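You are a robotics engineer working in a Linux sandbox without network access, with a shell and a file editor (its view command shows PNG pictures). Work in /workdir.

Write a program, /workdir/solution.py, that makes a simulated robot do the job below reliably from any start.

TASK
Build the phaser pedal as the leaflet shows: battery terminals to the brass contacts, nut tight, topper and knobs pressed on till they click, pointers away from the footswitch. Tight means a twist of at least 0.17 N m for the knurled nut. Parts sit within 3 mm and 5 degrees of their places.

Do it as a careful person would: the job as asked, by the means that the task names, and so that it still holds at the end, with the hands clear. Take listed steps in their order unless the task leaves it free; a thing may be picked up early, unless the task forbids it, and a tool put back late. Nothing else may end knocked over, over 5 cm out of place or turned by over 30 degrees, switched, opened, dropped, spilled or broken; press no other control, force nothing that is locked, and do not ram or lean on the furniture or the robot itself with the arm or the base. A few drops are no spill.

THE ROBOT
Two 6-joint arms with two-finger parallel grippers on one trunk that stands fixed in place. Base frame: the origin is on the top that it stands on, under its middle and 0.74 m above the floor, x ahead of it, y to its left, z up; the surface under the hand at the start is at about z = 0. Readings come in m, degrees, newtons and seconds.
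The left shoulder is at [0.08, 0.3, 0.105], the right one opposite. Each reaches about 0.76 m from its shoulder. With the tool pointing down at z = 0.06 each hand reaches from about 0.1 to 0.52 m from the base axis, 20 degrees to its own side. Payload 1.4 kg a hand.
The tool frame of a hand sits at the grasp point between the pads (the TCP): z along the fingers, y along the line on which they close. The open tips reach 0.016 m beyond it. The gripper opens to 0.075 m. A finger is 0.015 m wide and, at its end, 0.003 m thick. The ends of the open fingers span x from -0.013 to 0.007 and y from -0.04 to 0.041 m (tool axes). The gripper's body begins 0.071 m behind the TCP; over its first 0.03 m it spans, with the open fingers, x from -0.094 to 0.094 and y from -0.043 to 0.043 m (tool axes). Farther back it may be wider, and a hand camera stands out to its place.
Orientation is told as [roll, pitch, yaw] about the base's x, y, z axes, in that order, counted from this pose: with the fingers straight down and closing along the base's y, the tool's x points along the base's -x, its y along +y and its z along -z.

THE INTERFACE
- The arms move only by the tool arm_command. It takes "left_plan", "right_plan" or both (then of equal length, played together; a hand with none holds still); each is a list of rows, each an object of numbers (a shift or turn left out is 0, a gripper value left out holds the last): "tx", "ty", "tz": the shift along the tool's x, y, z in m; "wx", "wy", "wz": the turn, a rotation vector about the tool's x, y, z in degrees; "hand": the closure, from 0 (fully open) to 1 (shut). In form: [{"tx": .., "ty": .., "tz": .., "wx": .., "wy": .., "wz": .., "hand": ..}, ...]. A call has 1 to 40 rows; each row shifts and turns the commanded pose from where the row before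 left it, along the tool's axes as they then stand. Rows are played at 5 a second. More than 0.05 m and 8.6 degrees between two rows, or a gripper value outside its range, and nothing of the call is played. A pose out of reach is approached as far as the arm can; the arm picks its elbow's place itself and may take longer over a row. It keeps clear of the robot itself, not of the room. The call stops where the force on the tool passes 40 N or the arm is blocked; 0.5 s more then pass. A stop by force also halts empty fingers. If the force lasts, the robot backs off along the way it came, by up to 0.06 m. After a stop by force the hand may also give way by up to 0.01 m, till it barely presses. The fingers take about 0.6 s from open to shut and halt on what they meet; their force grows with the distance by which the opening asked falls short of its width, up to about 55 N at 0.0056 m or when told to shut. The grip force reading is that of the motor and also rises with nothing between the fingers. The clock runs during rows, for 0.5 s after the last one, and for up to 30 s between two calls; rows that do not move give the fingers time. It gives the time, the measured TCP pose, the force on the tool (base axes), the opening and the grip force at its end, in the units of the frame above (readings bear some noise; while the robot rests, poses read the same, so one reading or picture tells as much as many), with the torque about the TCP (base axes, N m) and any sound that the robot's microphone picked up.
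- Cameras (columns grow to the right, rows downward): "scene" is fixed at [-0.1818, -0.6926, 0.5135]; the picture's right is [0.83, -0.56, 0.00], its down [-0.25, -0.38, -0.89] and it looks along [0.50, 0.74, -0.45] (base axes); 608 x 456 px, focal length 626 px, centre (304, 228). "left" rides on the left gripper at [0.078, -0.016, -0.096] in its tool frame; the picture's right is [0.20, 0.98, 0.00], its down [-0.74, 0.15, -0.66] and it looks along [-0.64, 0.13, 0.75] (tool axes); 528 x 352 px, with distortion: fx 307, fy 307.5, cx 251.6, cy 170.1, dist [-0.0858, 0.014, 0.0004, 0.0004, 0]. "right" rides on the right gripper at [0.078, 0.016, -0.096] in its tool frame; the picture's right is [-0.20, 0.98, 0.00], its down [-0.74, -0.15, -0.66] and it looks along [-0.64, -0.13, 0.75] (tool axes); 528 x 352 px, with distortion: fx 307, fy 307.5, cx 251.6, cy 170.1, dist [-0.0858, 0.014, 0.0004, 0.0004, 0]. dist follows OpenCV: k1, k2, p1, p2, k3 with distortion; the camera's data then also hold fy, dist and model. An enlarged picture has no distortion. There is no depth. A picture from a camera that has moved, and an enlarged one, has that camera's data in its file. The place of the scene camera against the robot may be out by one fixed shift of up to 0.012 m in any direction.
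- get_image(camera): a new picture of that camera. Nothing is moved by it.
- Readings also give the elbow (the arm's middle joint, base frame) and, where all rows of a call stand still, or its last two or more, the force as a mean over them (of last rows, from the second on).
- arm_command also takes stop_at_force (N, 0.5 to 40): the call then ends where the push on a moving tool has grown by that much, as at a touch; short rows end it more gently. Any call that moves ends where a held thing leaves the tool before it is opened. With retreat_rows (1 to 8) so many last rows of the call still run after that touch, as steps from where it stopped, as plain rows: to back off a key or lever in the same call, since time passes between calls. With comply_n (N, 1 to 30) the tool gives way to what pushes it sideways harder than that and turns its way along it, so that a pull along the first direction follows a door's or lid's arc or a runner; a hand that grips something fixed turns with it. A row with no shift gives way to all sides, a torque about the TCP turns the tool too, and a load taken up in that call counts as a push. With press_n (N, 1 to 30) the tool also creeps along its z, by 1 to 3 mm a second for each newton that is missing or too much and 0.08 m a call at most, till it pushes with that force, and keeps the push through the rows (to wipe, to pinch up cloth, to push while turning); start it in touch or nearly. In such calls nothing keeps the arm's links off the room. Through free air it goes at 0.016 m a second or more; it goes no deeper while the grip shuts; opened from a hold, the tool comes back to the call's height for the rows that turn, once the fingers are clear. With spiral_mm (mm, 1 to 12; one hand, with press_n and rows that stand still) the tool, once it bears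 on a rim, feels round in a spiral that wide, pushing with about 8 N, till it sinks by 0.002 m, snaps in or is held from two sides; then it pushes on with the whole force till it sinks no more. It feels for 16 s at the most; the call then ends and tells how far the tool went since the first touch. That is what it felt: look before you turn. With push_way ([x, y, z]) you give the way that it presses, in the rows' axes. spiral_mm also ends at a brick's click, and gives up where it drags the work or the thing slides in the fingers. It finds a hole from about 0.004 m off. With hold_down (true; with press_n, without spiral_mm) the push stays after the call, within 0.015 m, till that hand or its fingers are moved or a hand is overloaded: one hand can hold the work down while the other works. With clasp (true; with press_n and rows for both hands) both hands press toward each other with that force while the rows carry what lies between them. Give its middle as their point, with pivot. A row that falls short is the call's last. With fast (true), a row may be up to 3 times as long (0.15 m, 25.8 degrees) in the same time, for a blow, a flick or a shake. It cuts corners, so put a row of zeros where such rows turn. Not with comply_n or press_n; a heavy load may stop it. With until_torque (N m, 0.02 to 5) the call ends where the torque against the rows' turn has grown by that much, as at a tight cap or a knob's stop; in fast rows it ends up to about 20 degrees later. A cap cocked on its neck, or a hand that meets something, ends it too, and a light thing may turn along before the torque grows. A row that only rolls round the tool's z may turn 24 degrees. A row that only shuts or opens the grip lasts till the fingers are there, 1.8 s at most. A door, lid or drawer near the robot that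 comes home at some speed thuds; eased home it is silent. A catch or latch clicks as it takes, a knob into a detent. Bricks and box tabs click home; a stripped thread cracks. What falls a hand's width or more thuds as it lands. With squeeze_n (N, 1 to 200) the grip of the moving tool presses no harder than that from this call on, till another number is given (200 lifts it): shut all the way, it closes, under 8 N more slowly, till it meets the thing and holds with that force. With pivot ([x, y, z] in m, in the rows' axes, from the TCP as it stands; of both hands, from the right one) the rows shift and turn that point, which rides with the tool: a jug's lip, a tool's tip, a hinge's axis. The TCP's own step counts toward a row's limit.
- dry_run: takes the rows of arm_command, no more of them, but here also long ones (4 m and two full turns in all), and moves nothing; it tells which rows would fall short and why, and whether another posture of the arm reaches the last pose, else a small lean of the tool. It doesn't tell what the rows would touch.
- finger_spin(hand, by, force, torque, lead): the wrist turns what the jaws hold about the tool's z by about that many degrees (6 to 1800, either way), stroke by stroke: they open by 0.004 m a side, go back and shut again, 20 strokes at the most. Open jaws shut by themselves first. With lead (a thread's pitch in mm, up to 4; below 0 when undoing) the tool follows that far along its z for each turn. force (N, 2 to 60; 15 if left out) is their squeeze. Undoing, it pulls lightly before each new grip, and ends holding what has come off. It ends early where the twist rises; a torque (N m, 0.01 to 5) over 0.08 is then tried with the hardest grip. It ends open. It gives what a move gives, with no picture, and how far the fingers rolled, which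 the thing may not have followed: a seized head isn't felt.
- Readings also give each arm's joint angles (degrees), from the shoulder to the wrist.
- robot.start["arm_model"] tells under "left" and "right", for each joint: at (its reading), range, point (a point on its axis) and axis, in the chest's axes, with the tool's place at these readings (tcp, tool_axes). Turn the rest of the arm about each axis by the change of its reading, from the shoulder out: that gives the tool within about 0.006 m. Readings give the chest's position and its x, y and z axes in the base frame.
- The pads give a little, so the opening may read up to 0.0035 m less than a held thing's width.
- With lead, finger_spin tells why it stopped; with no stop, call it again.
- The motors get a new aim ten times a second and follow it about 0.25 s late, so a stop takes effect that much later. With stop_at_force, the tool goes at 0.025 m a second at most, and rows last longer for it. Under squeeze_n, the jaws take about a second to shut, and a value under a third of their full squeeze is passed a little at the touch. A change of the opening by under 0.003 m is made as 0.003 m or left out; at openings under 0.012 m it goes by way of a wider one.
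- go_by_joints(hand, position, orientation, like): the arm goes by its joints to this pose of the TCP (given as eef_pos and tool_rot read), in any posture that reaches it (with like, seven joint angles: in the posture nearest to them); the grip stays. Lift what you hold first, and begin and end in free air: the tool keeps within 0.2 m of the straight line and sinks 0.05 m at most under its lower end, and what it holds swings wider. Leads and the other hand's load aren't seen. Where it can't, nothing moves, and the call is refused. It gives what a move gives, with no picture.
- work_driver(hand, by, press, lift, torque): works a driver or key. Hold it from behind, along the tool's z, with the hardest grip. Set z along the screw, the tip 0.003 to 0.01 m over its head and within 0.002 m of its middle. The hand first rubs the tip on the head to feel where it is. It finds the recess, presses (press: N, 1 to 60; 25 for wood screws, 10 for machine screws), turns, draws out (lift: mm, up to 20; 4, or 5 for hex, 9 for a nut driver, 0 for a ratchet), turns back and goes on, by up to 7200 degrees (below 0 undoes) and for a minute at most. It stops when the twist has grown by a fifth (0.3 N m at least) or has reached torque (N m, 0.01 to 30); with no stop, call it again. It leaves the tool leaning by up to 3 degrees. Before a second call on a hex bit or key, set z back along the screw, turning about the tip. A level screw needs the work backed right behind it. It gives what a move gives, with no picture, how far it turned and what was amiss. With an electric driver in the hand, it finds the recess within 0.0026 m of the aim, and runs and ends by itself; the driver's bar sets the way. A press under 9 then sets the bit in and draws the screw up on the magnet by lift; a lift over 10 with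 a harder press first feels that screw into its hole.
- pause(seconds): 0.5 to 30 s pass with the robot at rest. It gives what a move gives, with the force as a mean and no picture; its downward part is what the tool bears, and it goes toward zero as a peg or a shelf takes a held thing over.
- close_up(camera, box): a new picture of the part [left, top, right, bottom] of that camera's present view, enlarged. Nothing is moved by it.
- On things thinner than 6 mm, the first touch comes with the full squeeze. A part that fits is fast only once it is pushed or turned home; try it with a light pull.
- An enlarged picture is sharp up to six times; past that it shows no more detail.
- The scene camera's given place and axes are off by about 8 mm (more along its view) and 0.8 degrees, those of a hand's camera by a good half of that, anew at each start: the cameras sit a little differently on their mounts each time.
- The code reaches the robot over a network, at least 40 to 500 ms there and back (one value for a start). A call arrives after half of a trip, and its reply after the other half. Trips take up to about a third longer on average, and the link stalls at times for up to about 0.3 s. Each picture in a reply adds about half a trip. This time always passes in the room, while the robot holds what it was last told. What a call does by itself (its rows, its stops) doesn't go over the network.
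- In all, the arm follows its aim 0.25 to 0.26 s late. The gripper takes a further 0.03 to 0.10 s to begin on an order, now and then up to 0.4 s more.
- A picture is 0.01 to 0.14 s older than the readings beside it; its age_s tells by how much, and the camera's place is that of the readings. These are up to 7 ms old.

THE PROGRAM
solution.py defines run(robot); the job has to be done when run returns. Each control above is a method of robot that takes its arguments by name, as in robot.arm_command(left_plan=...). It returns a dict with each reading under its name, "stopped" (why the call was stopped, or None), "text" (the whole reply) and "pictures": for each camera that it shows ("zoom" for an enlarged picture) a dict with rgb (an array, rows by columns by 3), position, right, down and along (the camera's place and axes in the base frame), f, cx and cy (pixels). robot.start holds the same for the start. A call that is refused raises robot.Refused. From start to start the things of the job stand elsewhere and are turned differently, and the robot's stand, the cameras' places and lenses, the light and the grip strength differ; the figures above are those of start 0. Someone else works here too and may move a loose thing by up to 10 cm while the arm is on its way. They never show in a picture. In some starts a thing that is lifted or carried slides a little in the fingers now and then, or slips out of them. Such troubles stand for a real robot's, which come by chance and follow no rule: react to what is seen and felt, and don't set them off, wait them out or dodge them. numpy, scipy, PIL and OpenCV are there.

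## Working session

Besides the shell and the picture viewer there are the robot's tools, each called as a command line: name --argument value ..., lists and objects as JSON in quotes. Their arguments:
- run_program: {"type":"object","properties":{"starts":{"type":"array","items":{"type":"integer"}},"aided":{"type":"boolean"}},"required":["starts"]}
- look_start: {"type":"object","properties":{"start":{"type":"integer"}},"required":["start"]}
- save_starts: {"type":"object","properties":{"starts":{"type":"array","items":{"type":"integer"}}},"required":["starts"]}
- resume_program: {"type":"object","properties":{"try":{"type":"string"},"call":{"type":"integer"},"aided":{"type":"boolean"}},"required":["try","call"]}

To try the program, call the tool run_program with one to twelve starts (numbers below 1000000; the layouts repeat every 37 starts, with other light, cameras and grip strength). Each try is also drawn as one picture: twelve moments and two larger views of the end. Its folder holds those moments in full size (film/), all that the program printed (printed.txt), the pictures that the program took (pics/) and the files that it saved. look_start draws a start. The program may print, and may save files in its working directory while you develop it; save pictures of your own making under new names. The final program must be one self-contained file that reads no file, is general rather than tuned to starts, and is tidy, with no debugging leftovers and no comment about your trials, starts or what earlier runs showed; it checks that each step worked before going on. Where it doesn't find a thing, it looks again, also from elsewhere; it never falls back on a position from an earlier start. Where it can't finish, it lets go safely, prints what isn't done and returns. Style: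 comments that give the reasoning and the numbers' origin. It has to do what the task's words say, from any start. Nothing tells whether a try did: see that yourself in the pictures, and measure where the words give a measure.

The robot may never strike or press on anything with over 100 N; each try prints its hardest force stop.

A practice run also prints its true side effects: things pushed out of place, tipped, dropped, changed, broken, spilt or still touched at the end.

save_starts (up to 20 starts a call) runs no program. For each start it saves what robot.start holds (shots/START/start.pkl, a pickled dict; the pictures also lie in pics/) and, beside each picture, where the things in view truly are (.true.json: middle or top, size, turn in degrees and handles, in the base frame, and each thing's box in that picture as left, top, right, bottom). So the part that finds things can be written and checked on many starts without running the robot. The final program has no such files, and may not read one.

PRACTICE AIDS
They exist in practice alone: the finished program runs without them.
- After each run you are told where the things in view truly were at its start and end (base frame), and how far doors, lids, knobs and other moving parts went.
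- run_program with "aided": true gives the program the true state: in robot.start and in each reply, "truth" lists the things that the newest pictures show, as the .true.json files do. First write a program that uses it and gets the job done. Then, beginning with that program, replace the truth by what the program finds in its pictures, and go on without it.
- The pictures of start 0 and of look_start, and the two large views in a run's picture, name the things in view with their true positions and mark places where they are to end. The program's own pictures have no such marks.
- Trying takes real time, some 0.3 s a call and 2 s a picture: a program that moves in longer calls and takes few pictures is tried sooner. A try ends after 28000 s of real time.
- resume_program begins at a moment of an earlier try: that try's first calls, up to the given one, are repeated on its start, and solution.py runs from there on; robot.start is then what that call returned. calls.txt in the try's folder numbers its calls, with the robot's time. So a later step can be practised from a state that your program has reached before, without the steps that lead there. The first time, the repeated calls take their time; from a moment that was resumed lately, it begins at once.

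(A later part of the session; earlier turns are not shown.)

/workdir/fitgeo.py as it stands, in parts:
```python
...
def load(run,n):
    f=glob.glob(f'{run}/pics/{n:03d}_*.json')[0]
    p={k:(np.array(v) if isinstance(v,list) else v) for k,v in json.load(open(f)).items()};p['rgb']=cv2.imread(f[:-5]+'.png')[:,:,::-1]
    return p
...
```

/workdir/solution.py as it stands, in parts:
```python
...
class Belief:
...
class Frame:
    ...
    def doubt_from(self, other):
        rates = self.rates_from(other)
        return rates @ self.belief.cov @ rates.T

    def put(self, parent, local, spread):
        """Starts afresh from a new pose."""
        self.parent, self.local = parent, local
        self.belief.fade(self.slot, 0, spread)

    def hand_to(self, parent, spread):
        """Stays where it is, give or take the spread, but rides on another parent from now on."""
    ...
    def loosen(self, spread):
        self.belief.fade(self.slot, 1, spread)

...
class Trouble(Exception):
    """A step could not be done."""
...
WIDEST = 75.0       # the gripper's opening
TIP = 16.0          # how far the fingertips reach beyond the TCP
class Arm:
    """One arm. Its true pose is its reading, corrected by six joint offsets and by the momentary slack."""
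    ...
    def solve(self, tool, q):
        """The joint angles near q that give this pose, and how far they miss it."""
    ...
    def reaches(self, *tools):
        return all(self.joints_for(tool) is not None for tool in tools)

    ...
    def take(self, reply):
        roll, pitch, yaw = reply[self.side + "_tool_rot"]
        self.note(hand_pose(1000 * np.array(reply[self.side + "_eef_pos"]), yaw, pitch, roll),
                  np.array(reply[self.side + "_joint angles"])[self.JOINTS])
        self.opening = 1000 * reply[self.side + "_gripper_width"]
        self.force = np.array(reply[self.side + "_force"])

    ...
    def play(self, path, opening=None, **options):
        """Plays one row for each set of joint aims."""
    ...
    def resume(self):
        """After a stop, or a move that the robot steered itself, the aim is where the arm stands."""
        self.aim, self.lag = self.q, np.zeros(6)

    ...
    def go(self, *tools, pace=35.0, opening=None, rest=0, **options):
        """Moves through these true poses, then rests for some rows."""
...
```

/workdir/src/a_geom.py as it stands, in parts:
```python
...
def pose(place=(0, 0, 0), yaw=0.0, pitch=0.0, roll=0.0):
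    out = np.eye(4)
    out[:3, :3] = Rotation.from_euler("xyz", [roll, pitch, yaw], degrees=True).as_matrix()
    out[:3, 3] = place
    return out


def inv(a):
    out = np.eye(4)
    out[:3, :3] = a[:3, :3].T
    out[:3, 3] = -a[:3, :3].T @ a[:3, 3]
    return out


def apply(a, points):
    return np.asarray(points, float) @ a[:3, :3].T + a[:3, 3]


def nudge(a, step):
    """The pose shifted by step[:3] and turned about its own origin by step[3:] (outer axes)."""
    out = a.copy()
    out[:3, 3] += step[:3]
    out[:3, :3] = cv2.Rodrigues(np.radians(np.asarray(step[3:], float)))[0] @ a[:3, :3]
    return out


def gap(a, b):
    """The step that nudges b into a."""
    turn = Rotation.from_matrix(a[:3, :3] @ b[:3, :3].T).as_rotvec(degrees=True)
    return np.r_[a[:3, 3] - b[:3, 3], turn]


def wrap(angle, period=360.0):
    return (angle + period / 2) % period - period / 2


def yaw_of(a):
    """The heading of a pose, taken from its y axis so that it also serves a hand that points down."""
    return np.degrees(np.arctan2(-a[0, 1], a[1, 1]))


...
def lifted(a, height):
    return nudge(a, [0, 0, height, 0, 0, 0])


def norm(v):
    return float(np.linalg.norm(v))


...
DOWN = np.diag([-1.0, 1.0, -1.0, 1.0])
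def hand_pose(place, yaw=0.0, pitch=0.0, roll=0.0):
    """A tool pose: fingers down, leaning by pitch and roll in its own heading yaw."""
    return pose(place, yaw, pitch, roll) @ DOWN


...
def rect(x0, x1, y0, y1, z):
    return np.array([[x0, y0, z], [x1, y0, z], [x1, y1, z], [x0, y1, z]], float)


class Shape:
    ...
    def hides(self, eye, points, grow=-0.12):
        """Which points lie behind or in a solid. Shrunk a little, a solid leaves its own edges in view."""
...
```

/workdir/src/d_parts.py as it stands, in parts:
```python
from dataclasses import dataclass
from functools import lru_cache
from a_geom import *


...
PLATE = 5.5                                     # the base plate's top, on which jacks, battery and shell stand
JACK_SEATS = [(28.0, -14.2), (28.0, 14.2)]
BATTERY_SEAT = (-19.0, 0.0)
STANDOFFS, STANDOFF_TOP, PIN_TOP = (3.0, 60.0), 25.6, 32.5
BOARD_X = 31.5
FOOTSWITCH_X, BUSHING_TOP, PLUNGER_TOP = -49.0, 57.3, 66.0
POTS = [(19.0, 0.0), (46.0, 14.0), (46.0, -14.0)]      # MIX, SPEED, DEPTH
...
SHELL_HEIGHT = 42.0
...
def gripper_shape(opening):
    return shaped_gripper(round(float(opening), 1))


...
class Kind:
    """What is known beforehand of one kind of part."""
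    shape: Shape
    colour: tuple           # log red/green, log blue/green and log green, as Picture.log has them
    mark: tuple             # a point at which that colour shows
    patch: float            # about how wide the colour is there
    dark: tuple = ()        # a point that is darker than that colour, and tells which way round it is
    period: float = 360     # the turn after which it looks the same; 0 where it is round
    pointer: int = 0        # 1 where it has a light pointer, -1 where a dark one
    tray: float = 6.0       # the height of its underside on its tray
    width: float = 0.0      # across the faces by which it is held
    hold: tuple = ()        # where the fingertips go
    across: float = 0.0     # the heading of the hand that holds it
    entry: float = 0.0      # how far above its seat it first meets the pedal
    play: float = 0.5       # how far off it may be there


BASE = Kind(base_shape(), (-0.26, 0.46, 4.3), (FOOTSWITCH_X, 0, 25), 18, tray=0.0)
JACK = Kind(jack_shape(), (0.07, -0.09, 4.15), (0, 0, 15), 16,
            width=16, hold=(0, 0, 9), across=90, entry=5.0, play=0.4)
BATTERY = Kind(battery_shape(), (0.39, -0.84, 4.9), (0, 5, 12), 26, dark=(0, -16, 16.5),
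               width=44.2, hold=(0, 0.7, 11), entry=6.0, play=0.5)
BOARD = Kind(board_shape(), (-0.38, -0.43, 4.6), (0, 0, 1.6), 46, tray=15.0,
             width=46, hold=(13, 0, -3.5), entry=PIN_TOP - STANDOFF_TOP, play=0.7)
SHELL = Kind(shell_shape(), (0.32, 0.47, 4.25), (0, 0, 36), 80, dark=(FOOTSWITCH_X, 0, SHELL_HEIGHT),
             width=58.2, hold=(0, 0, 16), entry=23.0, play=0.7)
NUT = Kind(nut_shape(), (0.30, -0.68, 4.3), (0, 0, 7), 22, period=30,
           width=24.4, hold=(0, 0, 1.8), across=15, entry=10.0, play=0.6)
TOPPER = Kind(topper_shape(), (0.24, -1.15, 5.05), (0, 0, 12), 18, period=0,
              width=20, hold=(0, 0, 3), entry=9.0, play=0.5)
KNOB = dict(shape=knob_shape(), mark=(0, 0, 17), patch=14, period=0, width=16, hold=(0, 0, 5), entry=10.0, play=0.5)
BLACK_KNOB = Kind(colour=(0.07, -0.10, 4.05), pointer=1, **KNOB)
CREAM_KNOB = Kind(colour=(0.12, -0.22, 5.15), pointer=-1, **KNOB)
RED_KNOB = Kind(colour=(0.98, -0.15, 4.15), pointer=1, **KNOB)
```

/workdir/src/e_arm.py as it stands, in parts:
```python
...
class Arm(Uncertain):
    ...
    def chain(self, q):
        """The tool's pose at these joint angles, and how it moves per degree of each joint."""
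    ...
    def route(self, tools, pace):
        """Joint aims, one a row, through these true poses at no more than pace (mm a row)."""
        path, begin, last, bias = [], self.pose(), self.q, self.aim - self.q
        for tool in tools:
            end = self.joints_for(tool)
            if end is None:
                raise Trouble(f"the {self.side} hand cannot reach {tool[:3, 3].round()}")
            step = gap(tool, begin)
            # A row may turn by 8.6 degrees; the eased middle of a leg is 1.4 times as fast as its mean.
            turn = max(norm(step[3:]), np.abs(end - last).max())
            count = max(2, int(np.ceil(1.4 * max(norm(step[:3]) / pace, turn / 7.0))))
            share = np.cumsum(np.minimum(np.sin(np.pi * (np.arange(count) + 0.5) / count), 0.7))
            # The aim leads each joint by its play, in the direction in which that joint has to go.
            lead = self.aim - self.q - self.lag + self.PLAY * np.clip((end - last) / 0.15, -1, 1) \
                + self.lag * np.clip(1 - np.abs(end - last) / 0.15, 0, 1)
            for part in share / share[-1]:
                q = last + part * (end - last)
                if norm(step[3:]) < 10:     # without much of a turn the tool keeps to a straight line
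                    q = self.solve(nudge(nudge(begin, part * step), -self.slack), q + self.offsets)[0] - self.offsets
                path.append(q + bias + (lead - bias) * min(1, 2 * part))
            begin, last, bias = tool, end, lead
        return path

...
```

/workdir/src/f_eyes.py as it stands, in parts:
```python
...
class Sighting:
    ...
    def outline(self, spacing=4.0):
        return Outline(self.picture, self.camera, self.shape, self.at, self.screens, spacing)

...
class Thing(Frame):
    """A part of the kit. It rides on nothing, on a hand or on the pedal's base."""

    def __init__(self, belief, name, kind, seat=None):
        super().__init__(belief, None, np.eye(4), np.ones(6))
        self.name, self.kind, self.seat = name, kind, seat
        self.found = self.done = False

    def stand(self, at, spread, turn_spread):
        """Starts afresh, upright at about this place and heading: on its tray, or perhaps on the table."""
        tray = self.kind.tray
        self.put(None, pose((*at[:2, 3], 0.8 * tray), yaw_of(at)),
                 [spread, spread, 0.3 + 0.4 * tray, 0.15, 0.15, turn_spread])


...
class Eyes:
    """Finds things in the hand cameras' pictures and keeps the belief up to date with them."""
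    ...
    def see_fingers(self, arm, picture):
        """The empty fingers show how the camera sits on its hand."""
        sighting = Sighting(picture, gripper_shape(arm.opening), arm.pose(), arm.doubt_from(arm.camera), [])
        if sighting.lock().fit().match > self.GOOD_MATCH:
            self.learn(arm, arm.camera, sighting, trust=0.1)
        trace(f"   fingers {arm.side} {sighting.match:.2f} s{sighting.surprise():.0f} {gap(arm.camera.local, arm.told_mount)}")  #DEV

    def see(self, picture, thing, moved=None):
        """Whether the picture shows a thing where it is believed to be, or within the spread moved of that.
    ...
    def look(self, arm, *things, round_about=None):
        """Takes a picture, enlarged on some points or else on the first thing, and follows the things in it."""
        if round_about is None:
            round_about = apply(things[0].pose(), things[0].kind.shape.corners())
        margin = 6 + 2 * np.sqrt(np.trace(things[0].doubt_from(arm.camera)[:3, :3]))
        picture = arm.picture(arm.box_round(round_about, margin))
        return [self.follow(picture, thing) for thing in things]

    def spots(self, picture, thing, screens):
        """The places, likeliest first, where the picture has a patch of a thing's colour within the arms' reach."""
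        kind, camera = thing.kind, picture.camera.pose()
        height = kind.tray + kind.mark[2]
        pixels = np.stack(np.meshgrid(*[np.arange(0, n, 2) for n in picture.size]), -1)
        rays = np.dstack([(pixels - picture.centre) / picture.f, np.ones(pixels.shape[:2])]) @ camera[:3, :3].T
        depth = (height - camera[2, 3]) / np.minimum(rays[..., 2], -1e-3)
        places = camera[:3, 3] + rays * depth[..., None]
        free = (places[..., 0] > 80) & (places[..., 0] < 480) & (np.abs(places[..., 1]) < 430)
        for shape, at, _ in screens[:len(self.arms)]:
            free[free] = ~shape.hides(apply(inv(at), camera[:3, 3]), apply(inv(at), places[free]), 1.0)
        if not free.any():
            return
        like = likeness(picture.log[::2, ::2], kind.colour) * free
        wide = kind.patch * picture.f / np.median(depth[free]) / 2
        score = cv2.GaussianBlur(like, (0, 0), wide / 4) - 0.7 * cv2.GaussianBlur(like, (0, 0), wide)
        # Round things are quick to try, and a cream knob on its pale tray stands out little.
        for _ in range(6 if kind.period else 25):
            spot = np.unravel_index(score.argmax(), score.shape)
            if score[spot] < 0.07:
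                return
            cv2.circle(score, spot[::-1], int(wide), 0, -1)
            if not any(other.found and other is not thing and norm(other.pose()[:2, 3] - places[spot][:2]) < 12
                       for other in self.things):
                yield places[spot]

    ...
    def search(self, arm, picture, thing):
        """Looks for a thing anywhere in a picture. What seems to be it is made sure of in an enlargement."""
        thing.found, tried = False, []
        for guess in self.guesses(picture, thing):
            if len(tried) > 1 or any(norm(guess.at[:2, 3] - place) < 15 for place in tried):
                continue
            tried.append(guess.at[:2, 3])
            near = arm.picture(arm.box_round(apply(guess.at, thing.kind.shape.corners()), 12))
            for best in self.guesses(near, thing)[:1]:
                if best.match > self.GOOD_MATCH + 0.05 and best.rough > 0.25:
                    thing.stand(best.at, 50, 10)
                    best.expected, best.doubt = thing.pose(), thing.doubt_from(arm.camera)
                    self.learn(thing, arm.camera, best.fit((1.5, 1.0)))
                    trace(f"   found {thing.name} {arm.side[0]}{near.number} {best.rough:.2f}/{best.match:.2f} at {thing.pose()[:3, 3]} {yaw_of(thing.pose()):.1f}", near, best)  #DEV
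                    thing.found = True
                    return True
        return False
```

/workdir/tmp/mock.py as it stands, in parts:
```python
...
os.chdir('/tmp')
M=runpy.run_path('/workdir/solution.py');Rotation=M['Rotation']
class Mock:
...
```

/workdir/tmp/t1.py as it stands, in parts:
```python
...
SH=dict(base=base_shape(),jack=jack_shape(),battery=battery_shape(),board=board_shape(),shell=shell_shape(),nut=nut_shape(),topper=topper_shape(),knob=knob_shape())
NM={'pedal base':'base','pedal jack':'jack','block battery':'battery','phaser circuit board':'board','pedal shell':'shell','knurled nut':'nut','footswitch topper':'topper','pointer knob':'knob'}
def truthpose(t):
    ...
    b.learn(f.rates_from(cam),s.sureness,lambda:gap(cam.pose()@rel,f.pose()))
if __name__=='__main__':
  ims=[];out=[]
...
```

View /workdir/tmp/a.png

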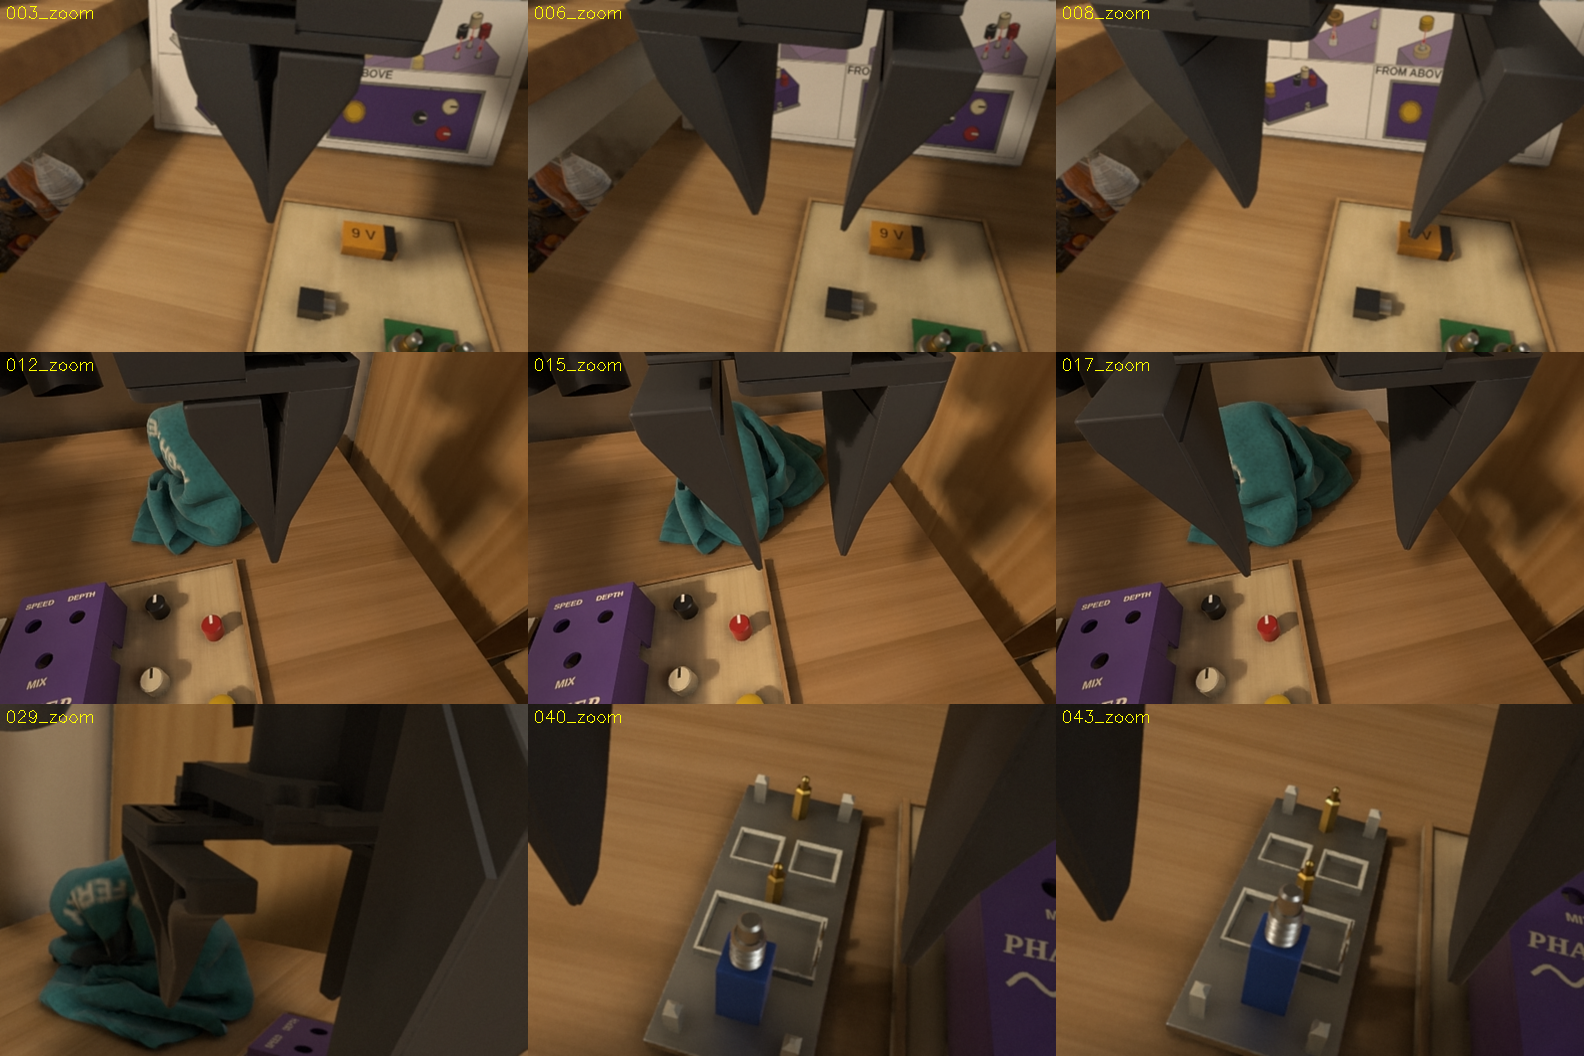

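View /workdir/tmp/b.png

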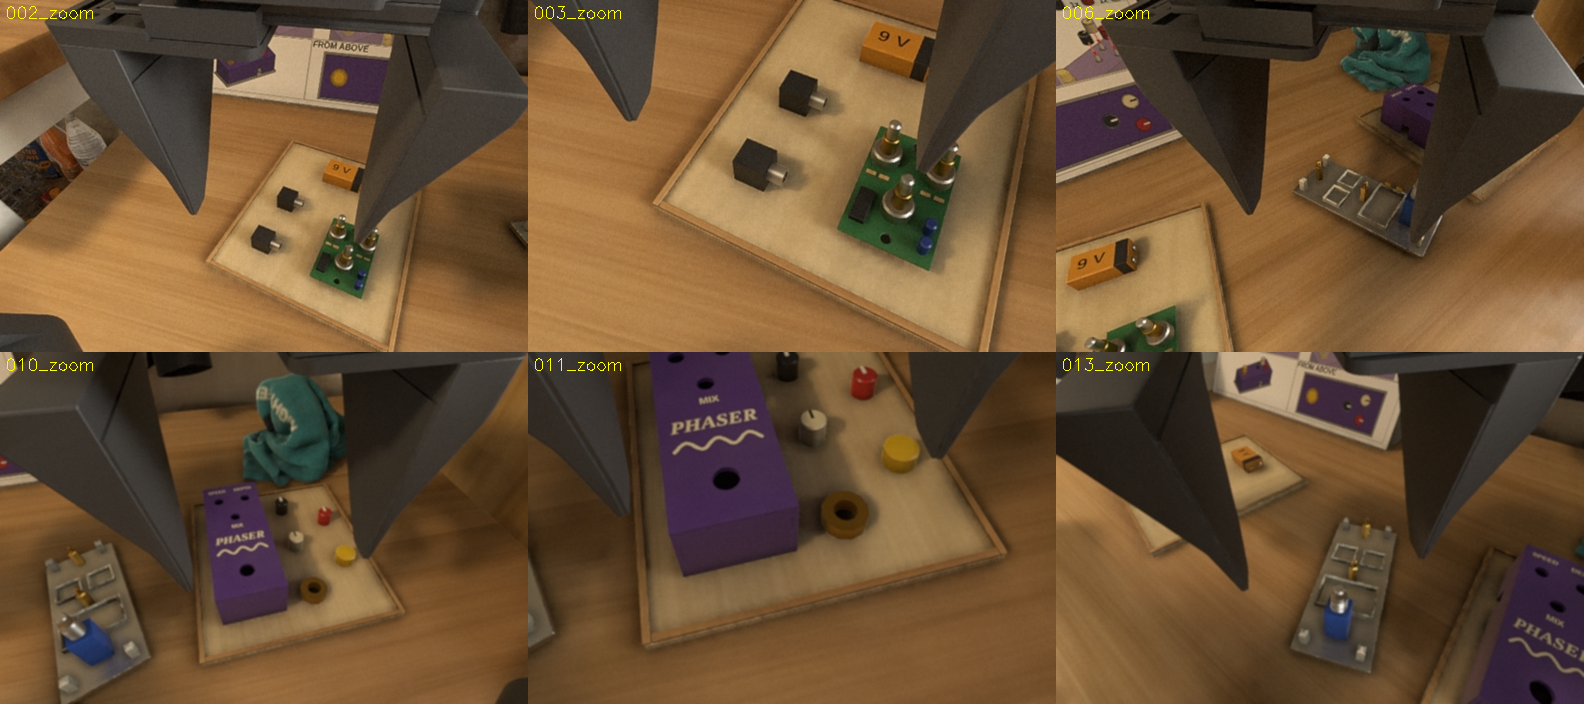

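```bash
cd /workdir && python3 - <<'E'
import re
s=open('src/d_parts.py').read()
s=s.replace('''    across: float = 0.0     # the heading of the hand that holds it
''','''    turns: tuple = (0, 180)     # the headings with which a hand can hold it
    squeeze: float = 25.0   # newtons
''')
s=s.replace("across=90,","turns=(-90, 90),").replace("across=15,","turns=range(-165, 180, 30), squeeze=50,")
s=s.replace("width=20, hold=(0, 0, 3),","width=20, hold=(0, 0, 3), turns=range(-165, 181, 15), squeeze=50,")
s=s.replace("width=16, hold=(0, 0, 5), entry=10.0, play=0.5)","width=16, hold=(0, 0, 5),\n            turns=range(-165, 181, 15), squeeze=50, entry=10.0, play=0.5)")
s=s.replace("hold=(13, 0, -3.5)","hold=(15, 0, -3.5)")
open('src/d_parts.py','w').write(s)
s=open('src/f_eyes.py').read()
s=s.replace('''    def __init__(self, belief, name, kind, seat=None):
        super().__init__(belief, None, np.eye(4), np.ones(6))
        self.name, self.kind, self.seat = name, kind, seat
        self.found = self.done = False
''','''    def __init__(self, belief, name, kind, arm=None, on=None, seat=None):
        super().__init__(belief, None, np.eye(4), np.ones(6))
        self.name, self.kind, self.arm = name, kind, arm
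        self.on, self.seat = on, seat       # the part that takes it, and its pose there
        self.found = self.done = False

    def goal(self):
        return self.on.pose() @ self.seat

    def corners(self):
        return apply(self.pose(), self.kind.shape.corners())

    def miss(self):
        """The step from its seat to where it is, in the axes of the part that takes it."""
        return gap(inv(self.on.pose()) @ self.pose(), self.seat)
''')
s=s.replace("round_about = apply(things[0].pose(), things[0].kind.shape.corners())","round_about = things[0].corners()")
s=s.replace("                    thing.stand(best.at, 50, 10)\n","                    best.at = best.at @ pose(yaw=wrap(yaw_of(best.at), thing.kind.period or 360) - yaw_of(best.at))\n                    thing.stand(best.at, 50, 10)\n")
open('src/f_eyes.py','w').write(s)
E
cat > src/g_job.py <<'E'
from f_eyes import *


# ---------------------------------------------------------------------------------------------
# The job.
# ---------------------------------------------------------------------------------------------

CROSSING = 88.0     # the finished pedal is 72 mm tall, and after a long move a hand may hang 10 mm low
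UP = np.array([0.0, 0.0, 1.0])


class Job:
    def __init__(self, robot):
        belief = Belief()
        self.robot = robot
        left, right = self.arms = [Arm(robot, belief, side) for side in ("left", "right")]
        base = self.base = Thing(belief, "base", BASE)
        board = self.board = Thing(belief, "circuit board", BOARD, left, base, pose((BOARD_X, 0, STANDOFF_TOP)))
        self.shell = Thing(belief, "shell", SHELL, right, base, pose((0, 0, PLATE)))
        self.nut = Thing(belief, "nut", NUT, right, base, pose((FOOTSWITCH_X, 0, PLATE + SHELL_HEIGHT)))
        knobs = [Thing(belief, name, kind, right, board, pose((x - BOARD_X, y, 49.5 - STANDOFF_TOP)))
                 for name, kind, (x, y) in zip(("black knob", "cream knob", "red knob"),
                                               (BLACK_KNOB, CREAM_KNOB, RED_KNOB), POTS)]
        # In the leaflet's order. Each part is fitted by the arm on whose side its tray stands.
        self.parts = [Thing(belief, "right jack", JACK, left, base, pose((*JACK_SEATS[0], PLATE))),
                      Thing(belief, "left jack", JACK, left, base, pose((*JACK_SEATS[1], PLATE), 180)),
                      Thing(belief, "battery", BATTERY, left, base, pose((*BATTERY_SEAT, PLATE))),
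                      board, self.shell, self.nut,
                      Thing(belief, "topper", TOPPER, right, base, pose((FOOTSWITCH_X, 0, 58.0))), *knobs]
        self.eyes = Eyes(belief, self.arms, [base] + self.parts)

    def other(self, arm):
        return self.arms[arm is self.arms[0]]

    # -- Getting about ------------------------------------------------------------------------

    def aloft(self, arm, tool):
        """The pose over this one at which hand and load clear everything, leaning outward if the reach needs it."""
        low = [[0, 0, TIP]] if arm.load is None else apply(arm.load.local, arm.load.kind.shape.corners())
        outward = tool[:3, 3] - arm.points[0]
        axis = np.cross(outward, UP) / norm(outward[:2])
        for lean in range(0, 45, 3):
            high = nudge(tool, np.r_[0, 0, 0, lean * axis])
            high = lifted(high, max(0, CROSSING - apply(high, low)[:, 2].min()))
            if arm.reaches(high, lifted(high, 10)):
                return high
        raise Trouble(f"the {arm.side} hand cannot reach over {tool[:2, 3].round()}")

    def travel(self, arm, tool, opening=None):
        """Goes straight up, then across to the pose over this one."""
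        here, path = arm.pose(), [self.aloft(arm, tool)]
        if here[2, 3] < self.aloft(arm, here)[2, 3] - 8:
            path.insert(0, self.aloft(arm, here))
        arm.go(*path, opening=opening, rest=1)

    def stand_by(self, arm):
        """Stands aside, where its camera sees the pedal between the open fingers and from another side."""
        middle = self.base.pose()[:3, 3]
        way = (np.array([150, arm.sign * 250, 0]) - middle)[:2]
        for distance in (205, 230, 260, 190):       # both hands are 103 mm in radius
            for swing in (0, 15, -15, 30, -30):
                heading = np.degrees(np.arctan2(-way[1], -way[0])) + swing * arm.sign
                tool = pose((*middle[:2], 155), heading) @ hand_pose((-distance, 0, 0), arm.sign * 10, -12)
                if arm.reaches(tool, lifted(tool, 10)):
                    if norm(gap(tool, arm.pose())) > 25 or arm.opening < WIDEST - 5:
                        self.travel(arm, tool, WIDEST)
                    return
        self.travel(arm, self.viewpoints(arm)[0], WIDEST)

    # -- Finding things -----------------------------------------------------------------------

    @staticmethod
    def viewpoints(arm):
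        """Over the arm's own tray first, then over the middle of the table, then round about."""
        s = arm.sign
        return [hand_pose(place, yaw, -3) for place, yaw in (
            ((180, s * 215, 155), 0), ((200, s * 60 - 30, 145), -s * 50), ((240, s * 200, 145), s * 5),
            ((190, s * 290, 150), -s * 25), ((190, s * 130, 145), s * 25), ((200, s * 10, 135), -s * 10),
            ((290, s * 120, 140), -s * 35), ((170, s * 340, 150), s * 10), ((300, s * 300, 140), -s * 15),
            ((300, s * 200, 145), -s * 100))]

    def look_round(self, arm, wanted):
        """Takes a wide picture, follows the known things in it and searches it for the wanted ones."""
        picture = arm.picture()
        if arm.load is None:
            self.eyes.see_fingers(arm, picture)
        for thing in self.eyes.things:
            if thing.found and thing.parent is None:
                self.eyes.see(picture, thing)
        return [thing.found or self.eyes.search(arm, picture, thing) for thing in wanted]

    def survey(self):
        """Each hand looks over its tray, then at the base, which ties the two arms' errors together."""
        for arm in self.arms:
            # The leaflet and other things stand close ahead of the hands, so they draw straight back first.
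            arm.go(hand_pose((330, arm.sign * 290, 130)), self.viewpoints(arm)[0], rest=1)
            mine = sorted((part for part in self.parts if part.arm is arm), key=lambda part: -part.kind.patch)
            self.look_round(arm, mine)
            arm.go(self.viewpoints(arm)[1], rest=1)
            self.look_round(arm, [self.base] + mine)
            if arm is self.arms[0]:
                arm.go(self.viewpoints(arm)[2], rest=1)
                self.look_round(arm, [self.base] + mine)
        if not self.base.found:
            self.find(self.base, self.arms[1])

    def find(self, thing, arm):
        """Searches for a thing from where the hand is, then from one viewpoint after another."""
        thing.found = False
        for seeker in (arm, self.other(arm)):
            if self.eyes.search(seeker, seeker.picture(), thing):
                return
        for seeker in (arm, self.other(arm)):
            self.travel(self.other(seeker), self.viewpoints(self.other(seeker))[0])
            for view in self.viewpoints(seeker):
                self.travel(seeker, view, WIDEST if seeker.load is None else None)
                if self.look_round(seeker, [thing])[0]:
                    return
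        raise Trouble(f"the {thing.name} is nowhere to be seen")

    def watch(self, thing):
        """Both cameras look at a part and at the pedal round its seat. Tells whether each of the two was seen."""
        pedal = [self.base] + [part for part in (self.shell, self.board) if part.done and part is not thing]
        points = np.vstack([thing.corners(), apply(thing.goal(), np.vstack([rect(-35, 35, -30, 30, 0),
                                                                            thing.kind.shape.corners()]))])
        seen = [self.eyes.look(arm, *pedal, thing, round_about=points) for arm in (thing.arm, self.other(thing.arm))]
        trace(f"  watch {thing.name}: miss {thing.miss()} doubt {np.sqrt(np.diag(thing.doubt_from(thing.on)))}")   #DEV
        return any(each[-1] for each in seen), any(any(each[:-1]) for each in seen)

    # -- Picking up ---------------------------------------------------------------------------

    def room_for(self, thing, tool, opening):
        """Whether the open fingers can come straight down to this pose without meeting another thing."""
        outlines = np.array(gripper_shape(opening).solids[:-1], object)
        points = np.vstack([np.linspace(corners[:4], corners[4:], 5).reshape(-1, 3) for corners in outlines])
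        points = apply(tool, points.astype(float))
        for other in self.eyes.things:
            back = inv(other.pose())
            if other.found and other is not thing and other.kind.shape.hides(
                    apply(back, tool[:3, 3] + 5000 * UP), apply(back, points), 2.0).any():
                return False
        return True

    def grips(self, thing, at, goal):
        """The tool poses, in a part's own axes, that can take it here and bring it there; the plainest first."""
        kind, arm = thing.kind, thing.arm
        ways = [(turn, lean) for turn in kind.turns for lean in ((0,) if kind is NUT else range(0, 31, 5))]
        for turn, lean in sorted(ways, key=lambda way: way[1] + 0.1 * abs(way[0])):
            grip = hand_pose(kind.hold, turn, -lean) @ pose((0, 0, -TIP))
            # The margin above the seat is for the look before the part goes in, and for the arm's sag.
            if (arm.reaches(at @ grip, lifted(at @ grip, 35), goal @ grip, lifted(goal @ grip, kind.entry + 22))
                    and (thing.parent is not None or self.room_for(thing, at @ grip, kind.width + 12))):
                yield grip

    def pick(self, thing, grip):
        """Comes down on a part in stages, looking each time, and shuts the fingers on it."""
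        arm, kind = thing.arm, thing.kind
        opening = min(kind.width + (14 if thing.parent is None else 9), WIDEST)
        self.travel(arm, thing.pose() @ grip, opening)
        above = np.ptp(kind.shape.corners()[:, 2]) - kind.hold[2] + 8
        for height in (above, 0, 0, 0, None):
            if not self.eyes.look(arm, thing)[0]:
                thing.found = False
                raise Trouble(f"the {thing.name} is no longer where it was")
            miss = gap(thing.pose() @ grip, arm.pose())
            trace(f"  pick {thing.name}: miss {miss} doubt {np.sqrt(np.diag(thing.doubt_from(arm)))}")   #DEV
            if height is None or (norm(miss[:2]) < 1.3 and abs(miss[2]) < 0.9):
                break
            arm.go(lifted(thing.pose() @ grip, height), pace=15, rest=1)
        arm.grip(0, squeeze_n=kind.squeeze)
        trace(f"  gripped {thing.name}: opening {arm.opening:.1f}")   #DEV
        if not -4.5 < arm.opening - kind.width < 3:
            arm.grip(opening)
            thing.loosen([3, 3, 1, 1, 1, 10])
            raise Trouble(f"the fingers did not close on the {thing.name}")
        # The jaws shove it to their middle and turn it square to them.
        shove = np.array([0.4, 0.4, 0.3, 1.0, 1.0, 1.5])
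        shove[1] += abs((arm.pose()[:3, 1] @ miss[:3]))
        thing.hand_to(arm, shove)
        arm.load = thing
        self.eyes.look(arm, thing)
        trace(f"  held {thing.name}: {gap(thing.local, inv(grip))}")   #DEV

    # -- Fitting ------------------------------------------------------------------------------

    def holding(self, thing, height):
        """The tool pose that holds a part this high over its seat."""
        return lifted(thing.goal(), height) @ inv(thing.local)

    def line_up(self, thing):
        """Brings a held part to just over its seat, correcting on the way down so that no joint has to reverse."""
        arm, kind = thing.arm, thing.kind
        self.travel(arm, self.holding(thing, kind.entry + 12))
        for height in (12, 6, 2.5, 1.5, 1.5, 1.5, None):
            part_seen, pedal_seen = self.watch(thing)
            if not pedal_seen:
                self.find(self.base, self.other(arm))
                return self.line_up(thing)
            if not part_seen:
                raise Trouble(f"the {thing.name} is not where the hand held it")
            miss = thing.miss()
            if height is None or (miss[2] < kind.entry + 3.5 and norm(miss[:2]) < kind.play):
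                return
            arm.go(self.holding(thing, kind.entry + height), pace=15, rest=1)

    def push(self, thing, force, seconds, **options):
        """Pushes a held part straight down."""
        arm = thing.arm
        reply = arm.play([arm.aim] * int(5 * seconds), press_n=force, push_way=list(-arm.pose()[2, :3]), **options)
        arm.resume()
        self.base.loosen([0.7, 0.7, 0, 0, 0, 0.5])
        thing.loosen([0.5, 0.5, 0.7, 1, 1, 1])
        return reply

    def let_go(self, thing, parent):
        arm = thing.arm
        arm.grip(min(thing.kind.width + 9, WIDEST))
        arm.load = None
        thing.hand_to(parent, [0.5, 0.5, 1, 1.5, 1.5, 1.5])

    def fit(self, thing):
        arm, kind = thing.arm, thing.kind
        self.stand_by(self.other(arm))
        if not thing.found:
            self.find(thing, arm)
        grip = next(self.grips(thing, thing.pose(), thing.goal()), None)
        if grip is None:
            raise Trouble(f"no grip will bring the {thing.name} to its seat")
        trace(f"  grip {Rotation.from_matrix((grip @ DOWN)[:3, :3]).as_euler('xyz', degrees=True)}")   #DEV
        self.pick(thing, grip)
        self.line_up(thing)
        checkpoint(self, "over " + thing.name)   #DEV
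        self.seat(thing)

    def seat(self, thing):
        arm, kind = thing.arm, thing.kind
        arm.go(self.holding(thing, 0), pace=4, rest=1)
        self.watch(thing)
        self.push(thing, 5, 1.5)
        self.watch(thing)
        self.let_go(thing, self.base)
        arm.go(self.aloft(arm, arm.pose()), rest=1)
        self.watch(thing)
        miss = thing.miss()
        thing.done = norm(miss[:2]) < 2.5 and abs(miss[2]) < 1.5 and norm(miss[3:]) < 4
        if not thing.done:
            raise Trouble(f"the {thing.name} is not in its seat")
E
cat > src/z_dev.py <<'E'
# development harness
import pickle, os, time, io, traceback
np.set_printoptions(precision=2, suppress=True, linewidth=220)
DEV = dict(calls=0, pics=0, t=0.0, log=[], level=1, ov={}, truth={})
NM = {'pedal base': 'base', 'pedal jack': 'jack', 'block battery': 'battery', 'phaser circuit board': 'board', 'pedal shell': 'shell', 'knurled nut': 'nut', 'footswitch topper': 'topper', 'pointer knob': 'knob'}


def trace(msg, picture=None, sighting=None, level=1):
    if level <= DEV['level']:
        print(f"{DEV['calls']:3d} {DEV['t']:5.1f}", msg, flush=True)
    if picture is not None and not DEV.get('offline'):
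        DEV['log'].append(('fit', picture.number, msg, sighting.camera, sighting.at, sighting.outline(3.0).pixels.astype(np.float32), [k for k, v in globals().items() if isinstance(v, Kind) and v.shape is sighting.shape][:1], [(None if not isinstance(s, Shape) else ([k for k, v in globals().items() if isinstance(v, Kind) and v.shape is s] or [float(np.ptp(np.vstack(s.solids[:1] + s.solids[4:5])[:, 1]) - 12.84)])[0], a, g) for s, a, g in sighting.screens]))


class Recorder:
    def __init__(self, robot):
        self.robot, self.start, self.Refused = robot, robot.start, robot.Refused

    def __getattr__(self, name):
        def call(**k):
            try:
                r = getattr(self.robot, name)(**k)
            except self.robot.Refused as e:
                trace(f'REFUSED {name} {e}')
                raise
            DEV['calls'] += 1
            DEV['t'] = r.get('time_s', DEV['t'])
            lite = {a: b for a, b in r.items() if a != 'pictures'}
            if name == 'close_up':
                DEV['pics'] += 1
                r['pictures']['zoom']['number'] = DEV['pics']
                lite['zoom'] = {a: b for a, b in r['pictures']['zoom'].items() if a != 'rgb'}
            else:
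                extra = [l for l in r['text'].split('\n') if l.strip() and not l.startswith(('time_s', 'left_', 'right_', 'chest'))]
                opts = {a: (np.round(b, 2) if not isinstance(b, str) else b) for a, b in k.items() if not a.endswith('_plan')}
                side = k.get('hand') or ('left' if 'left_plan' in k else 'right')
                if opts or r['stopped'] or any('sound' in l or 'reach' in l for l in extra) or DEV['level'] > 1:
                    trace(f"      {name} {opts} F{np.array(r[side + '_force'])} M{np.array(r[side + '_moment'])} w{1000 * r[side + '_gripper_width']:.1f} {r['stopped']} | {' '.join(extra)[:400]}")
            for t in r.get('truth') or []:
                if t['name'] in NM:
                    DEV['truth'].setdefault(DEV['calls'], []).append(t)
            DEV['log'].append(('call', name, k, lite))
            return r
        return call


class Pk(pickle.Pickler):
    def persistent_id(self, o):
        if isinstance(o, Recorder):
            return 'ROBOT'
        if isinstance(o, (type, Kind)):
            for k, v in globals().items():
                if v is o:
                    return k


def checkpoint(job, name):
    trace(f'CHECKPOINT {name} at call {DEV["calls"]}')
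    if not DEV.get('offline'):
        with open(f'ck{DEV["calls"]}.pkl', 'wb') as f:
            Pk(f).dump((job, name, DEV['calls']))


def restore(robot, path):
    class Up(pickle.Unpickler):
        def persistent_load(self, k):
            return robot if k == 'ROBOT' else globals()[k]
    job, name, DEV['calls'] = Up(open(path, 'rb')).load()
    return job


def show_truth():
    if DEV['truth']:
        k = max(DEV['truth'])
        trace('TRUTH ' + ' | '.join(f"{NM[t['name']]} {np.array(t['centre']) * 1000} z{t['foot_top_z'][0] * 1000:.0f} y{t['yaw']:.0f} t{t['tilt']}" + ''.join(f' {a}={b}' for a, b in t.items() if a not in ('name', 'centre', 'size', 'yaw', 'tilt', 'foot_top_z', 'box')) for t in DEV['truth'][k]))


def run(robot):
    t0 = time.time()
    robot = Recorder(robot)
    try:
        main(robot)
    except Exception:
        print(traceback.format_exc())
    finally:
        show_truth()
        print('real', time.time() - t0, 'cpu', time.process_time())
        if not DEV.get('offline'):
            pickle.dump((robot.start, DEV['log']), open('log.pkl', 'wb'))
E
cat > tmp/exp.py <<'E'
def main(robot):
    job = Job(robot)
    job.survey()
    for part in job.parts[:5]:
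        checkpoint(job, part.name)
        job.fit(part)
        show_truth()
    checkpoint(job, 'nut')
E
cat > build.py <<'E'
import re,sys,glob
"""build.py EXP  -> dev build;  build.py final -> the finished program"""
final=sys.argv[1]=='final'
files=sorted(glob.glob('/workdir/src/[a-y]_*.py'))+([] if final else ['/workdir/src/z_dev.py',sys.argv[1]])
out=''
for f in files:
    s=open(f).read()
    s=re.sub(r'^from [a-z]_\w+ import \*\n','',s,flags=re.M)
    if final: s=re.sub(r'^.*#DEV\n','',s,flags=re.M)
    out+=s.strip('\n')+'\n\n\n'
open(sys.argv[2] if len(sys.argv)>2 else '/workdir/solution.py','w').write(out.rstrip('\n')+'\n')
E
python3 - <<'E'
s=open('/workdir/src/d_parts.py').read()
s=s.replace("from dataclasses import dataclass\nfrom functools import lru_cache\n","")
open('/workdir/src/d_parts.py','w').write(s)
s=open('/workdir/src/a_geom.py').read()
s="from dataclasses import dataclass\nfrom functools import lru_cache\n\n"+s
open('/workdir/src/a_geom.py','w').write(s)
E
python3 build.py tmp/exp.py && python3 -c "import runpy;runpy.run_path('solution.py')"
```

```text
(no output)
```

```bash
cd /workdir && cat > tmp/mock2.py <<'E'
"""kinematic mock without pictures: things are put at their true places; checks reach, rows and time"""
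import pickle,numpy as np,os,sys,json,glob
os.chdir('/tmp')
M={'__name__':'sol'};import types;mod=types.ModuleType('sol');sys.modules['sol']=mod;M=mod.__dict__
exec(compile(open('/workdir/solution.py').read(),'solution.py','exec'),M);Rotation=M['Rotation'];M['DEV']['offline']=True
NM=M['NM'];pose=M['pose']
LAY={}
for l in open('/workdir/tmp/layouts.txt'):
    if l[0].isdigit(): k=int(l.split()[0]);LAY[k]=[]
    else:
        n=l.split('[')[0].strip()
        if n in NM: LAY[k].append((NM[n],eval(l[l.index('['):l.index(']')+1]),float(l.split()[-1])))
class Mock:
    Refused=KeyError
    def __init__(s,k):
        s.start=pickle.load(open(f'/workdir/shots/{k}/start.pkl','rb'));s.T={};s.st=dict(s.start,text='')
        for h in('left','right'):
            r=s.start[h+'_tool_rot'];s.T[h]=M['hand_pose'](1000*np.array(s.start[h+'_eef_pos']),r[2],r[1],r[0])
        s.t=0;s.w=0;s.pics=0
    def arm_command(s,**k):
        for h in s.T:
            assert len(k.get(h+'_plan',[]))<=40
            for r in k.get(h+'_plan',[]):
                t=np.array([r[a] for a in('tx','ty','tz')]);w=np.array([r[a] for a in('wx','wy','wz')])
                assert np.linalg.norm(t)<.05 and np.linalg.norm(w)<8.6,(t,w)
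                D=np.eye(4);D[:3,3]=t*1000;D[:3,:3]=Rotation.from_rotvec(w,degrees=True).as_matrix();s.T[h]=s.T[h]@D;s.t+=.2
                if 'hand' in r: s.st[h+'_gripper_width']=max(0.075*(1-r['hand']),s.w/1000 if r['hand']==1 else 0)
            s.st[h+'_eef_pos']=s.T[h][:3,3]/1000;s.st[h+'_tool_rot']=Rotation.from_matrix((s.T[h]@M['DOWN'])[:3,:3]).as_euler('xyz',degrees=True)
            if h+'_plan' in k:
                a=s.job.arms[h=='right'];q=np.zeros(7);q[a.JOINTS]=a.solve(s.T[h],a.q)[0];s.st[h+'_joint angles']=q
        s.t+=.8;s.st['time_s']=s.t
        return dict(s.st)
for k in map(int,sys.argv[2:]) if sys.argv[2:] else range(20):
    m=Mock(k);M['DEV']['level']=int(sys.argv[1]);job=m.job=M['Job'](M['Recorder'](m))
    L=LAY[k];out=[]
    for t in job.eyes.things:
        n=t.name.split()[-1];c=[x for x in L if x[0]==n]
        if not c: continue
        L.remove(c[0]);t.put(None,pose((c[0][1][0]*1000,c[0][1][1]*1000,t.kind.tray),c[0][2]+(0 if n in('nut','topper') else 90)),np.ones(6));t.found=True
    def look(arm,*th,**kw): m.t+=.45;m.pics+=1;return [True]*len(th)
    job.eyes.look=look;job.look_round=lambda *a:[True]
    try: job.survey()
    except M['Trouble'] as e: print(k,'survey',e);continue
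    for p in job.parts:
        if not p.found or not p.on.found: continue
        m.w=p.kind.width
        try:
            g=next(job.grips(p,p.pose(),p.goal()),None)
            out.append(p.name[:5]+(' none' if g is None else ' %d/%d'%tuple(np.round(Rotation.from_matrix((g@M['DOWN'])[:3,:3]).as_euler('xyz',degrees=True)[[2,1]]))))
            if g is not None: job.fit(p)
        except M['Trouble'] as e: out.append(str(e))
    print(k,round(m.t),m.pics,' | '.join(out))
E
python3 tmp/mock2.py 0
```

```text
0 441 246 right -90/0 | the right jack is not in its seat | left  90/0 | the left jack is not in its seat | batte 0/0 | the battery is not in its seat | circu 0/0 | shell 0/0 | the shell is not in its seat | nut -15/0 | the nut is not in its seat | toppe 0/0 | the topper is not in its seat | black 0/0 | the black knob is not in its seat | cream 0/0 | the cream knob is not in its seat | red k 0/0 | the red knob is not in its seatTraceback (most recent call last):
  File "/workdir/tmp/mock2.py", line 50, in <module>
    if g is not None: job.fit(p)
                      ~~~~~~~^^^
  File "solution.py", line 1314, in fit
    self.pick(thing, grip)
    ~~~~~~~~~^^^^^^^^^^^^^
  File "solution.py", line 1243, in pick
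    self.travel(arm, thing.pose() @ grip, opening)
    ~~~~~~~~~~~^^^^^^^^^^^^^^^^^^^^^^^^^^^^^^^^^^^
  File "solution.py", line 1138, in travel
    arm.go(*path, opening=opening, rest=1)
    ~~~~~~^^^^^^^^^^^^^^^^^^^^^^^^^^^^^^^^
  File "solution.py", line 784, in go
    reply = self.play(path[first:first + 40], opening, **options)
  File "solution.py", line 744, in play
    reply = self.robot.arm_command(**{self.side + "_plan": rows}, **options)
  File "solution.py", line 1355, in call
    r = getattr(self.robot, name)(**k)
  File "/workdir/tmp/mock2.py", line 25, in arm_command
    assert np.linalg.norm(t)<.05 and np.linalg.norm(w)<8.6,(t,w)
           ^^^^^^^^^^^^^^^^^^^^^^^^^^^^^^^^^^^^^^^^^^^^^^^
AssertionError: (array([ 0.01,  0.01, -0.  ]), array([-0.21,  0.36, -8.64]))
```

```bash
cd /workdir && python3 - <<'E'
s=open('src/e_arm.py').read()
old=s[s.index("            # A row may turn by 8.6"):s.index("            share = np.cumsum")]
new='''            # A row may turn by 8.6 degrees; the eased middle of a leg is 1.3 times as fast as its mean.
            rates = np.array([self.chain(q)[1] @ (end - last) for q in np.linspace(last, end, 5)])
            shift, turn = np.linalg.norm(rates.reshape(-1, 2, 3), axis=2).max(0)
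            count = max(2, int(np.ceil(1.3 * max(shift / pace, turn / 7.8))))
'''
s=s.replace(old,new)
open('src/e_arm.py','w').write(s)
s=open('tmp/mock2.py').read()
s=s.replace("NM=M['NM']","M['Arm'].PLAY=np.zeros(6);NM=M['NM']")
open('tmp/mock2.py','w').write(s)
E
python3 build.py tmp/exp.py; python3 tmp/mock2.py 0
```

```text
0 339 180 right -90/0 | left  90/0 | batte 0/0 | circu 0/0 | shell 0/0 | nut -15/0 | toppe 0/0 | black 0/0 | cream 0/0 | red k 0/0
1 276 144 right -90/0 | left  90/0 | batte 0/0 | circu 0/0 | shell 0/0 | nut -15/0 | toppe 0/0 | black 0/0
2 333 180 right -90/0 | left  90/0 | batte 0/0 | circu 0/0 | shell 0/0 | nut -15/0 | toppe 0/0 | black 0/0 | cream 0/0 | red k 0/0
3 277 144 right -90/0 | left  90/0 | batte 0/0 | circu 0/0 | shell 0/0 | nut -15/0 | toppe 0/0 | black 0/0
4 336 180 right -90/0 | left  90/0 | batte 0/0 | circu 0/0 | shell 0/0 | nut -15/0 | toppe 0/0 | black 0/0 | cream 0/0 | red k 0/0
5 335 180 right -90/0 | left  90/0 | batte 0/0 | circu 0/0 | shell 0/0 | nut -15/0 | toppe 0/0 | black 0/0 | cream 0/0 | red k 0/0
6 337 180 right -90/0 | left  90/0 | batte 0/0 | circu 0/0 | shell 0/0 | nut -15/0 | toppe 0/0 | black 0/0 | cream 0/0 | red k 0/0
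7 333 180 right -90/-5 | left  90/0 | batte 0/0 | circu 0/0 | shell 0/0 | nut -15/0 | toppe 0/0 | black 0/0 | cream 0/0 | red k 0/0
8 333 180 right -90/0 | left  90/0 | batte 0/0 | circu 0/-5 | shell 0/0 | nut -15/0 | toppe 0/0 | black 0/0 | cream 0/0 | red k 0/0
9 339 180 right -90/0 | left  90/0 | batte 0/0 | circu 0/0 | shell 0/0 | nut -15/0 | toppe 0/0 | black 0/0 | cream 0/0 | red k 0/0
10 336 180 right -90/-5 | left  90/0 | batte 0/0 | circu 0/-5 | shell 0/0 | nut -15/0 | toppe 0/0 | black 0/0 | cream 0/0 | red k 0/0
11 275 144 right -90/0 | left  90/0 | batte 0/0 | circu 0/0 | shell 0/0 | nut -15/0 | black 0/0 | cream 0/0
12 339 180 right -90/0 | left  90/0 | batte 0/0 | circu 0/0 | shell 0/0 | nut -15/0 | toppe 0/0 | black 0/0 | cream 0/0 | red k 0/0
13 217 108 right -90/0 | left  90/0 | batte 0/0 | circu 0/0 | shell 0/0 | nut -15/0
14 337 180 right -90/0 | left  90/0 | batte 0/0 | circu 0/0 | shell 0/0 | nut -15/0 | toppe 0/0 | black 0/0 | cream 0/0 | red k 0/0
15 337 180 right -90/0 | left  90/0 | batte 0/0 | circu 0/0 | shell 0/0 | nut -15/0 | toppe 0/0 | black 0/0 | cream 0/0 | red k 0/0
16 273 144 right -90/0 | left  90/0 | batte 0/0 | circu 0/0 | shell 0/0 | nut -15/0 | toppe 0/0 | black 0/0
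17 337 180 right -90/0 | left  90/0 | batte 0/0 | circu 0/-5 | shell 0/0 | nut -15/0 | toppe 0/0 | black 0/0 | cream 0/0 | red k 0/0
18 219 108 right -90/0 | left  90/0 | batte 0/0 | circu 0/0 | shell 0/0 | nut -15/0
19 334 180 right -90/0 | left  90/0 | batte 0/0 | circu 0/0 | shell 0/0 | nut -15/0 | toppe 0/0 | black 0/0 | cream 0/0 | red k 0/0
```

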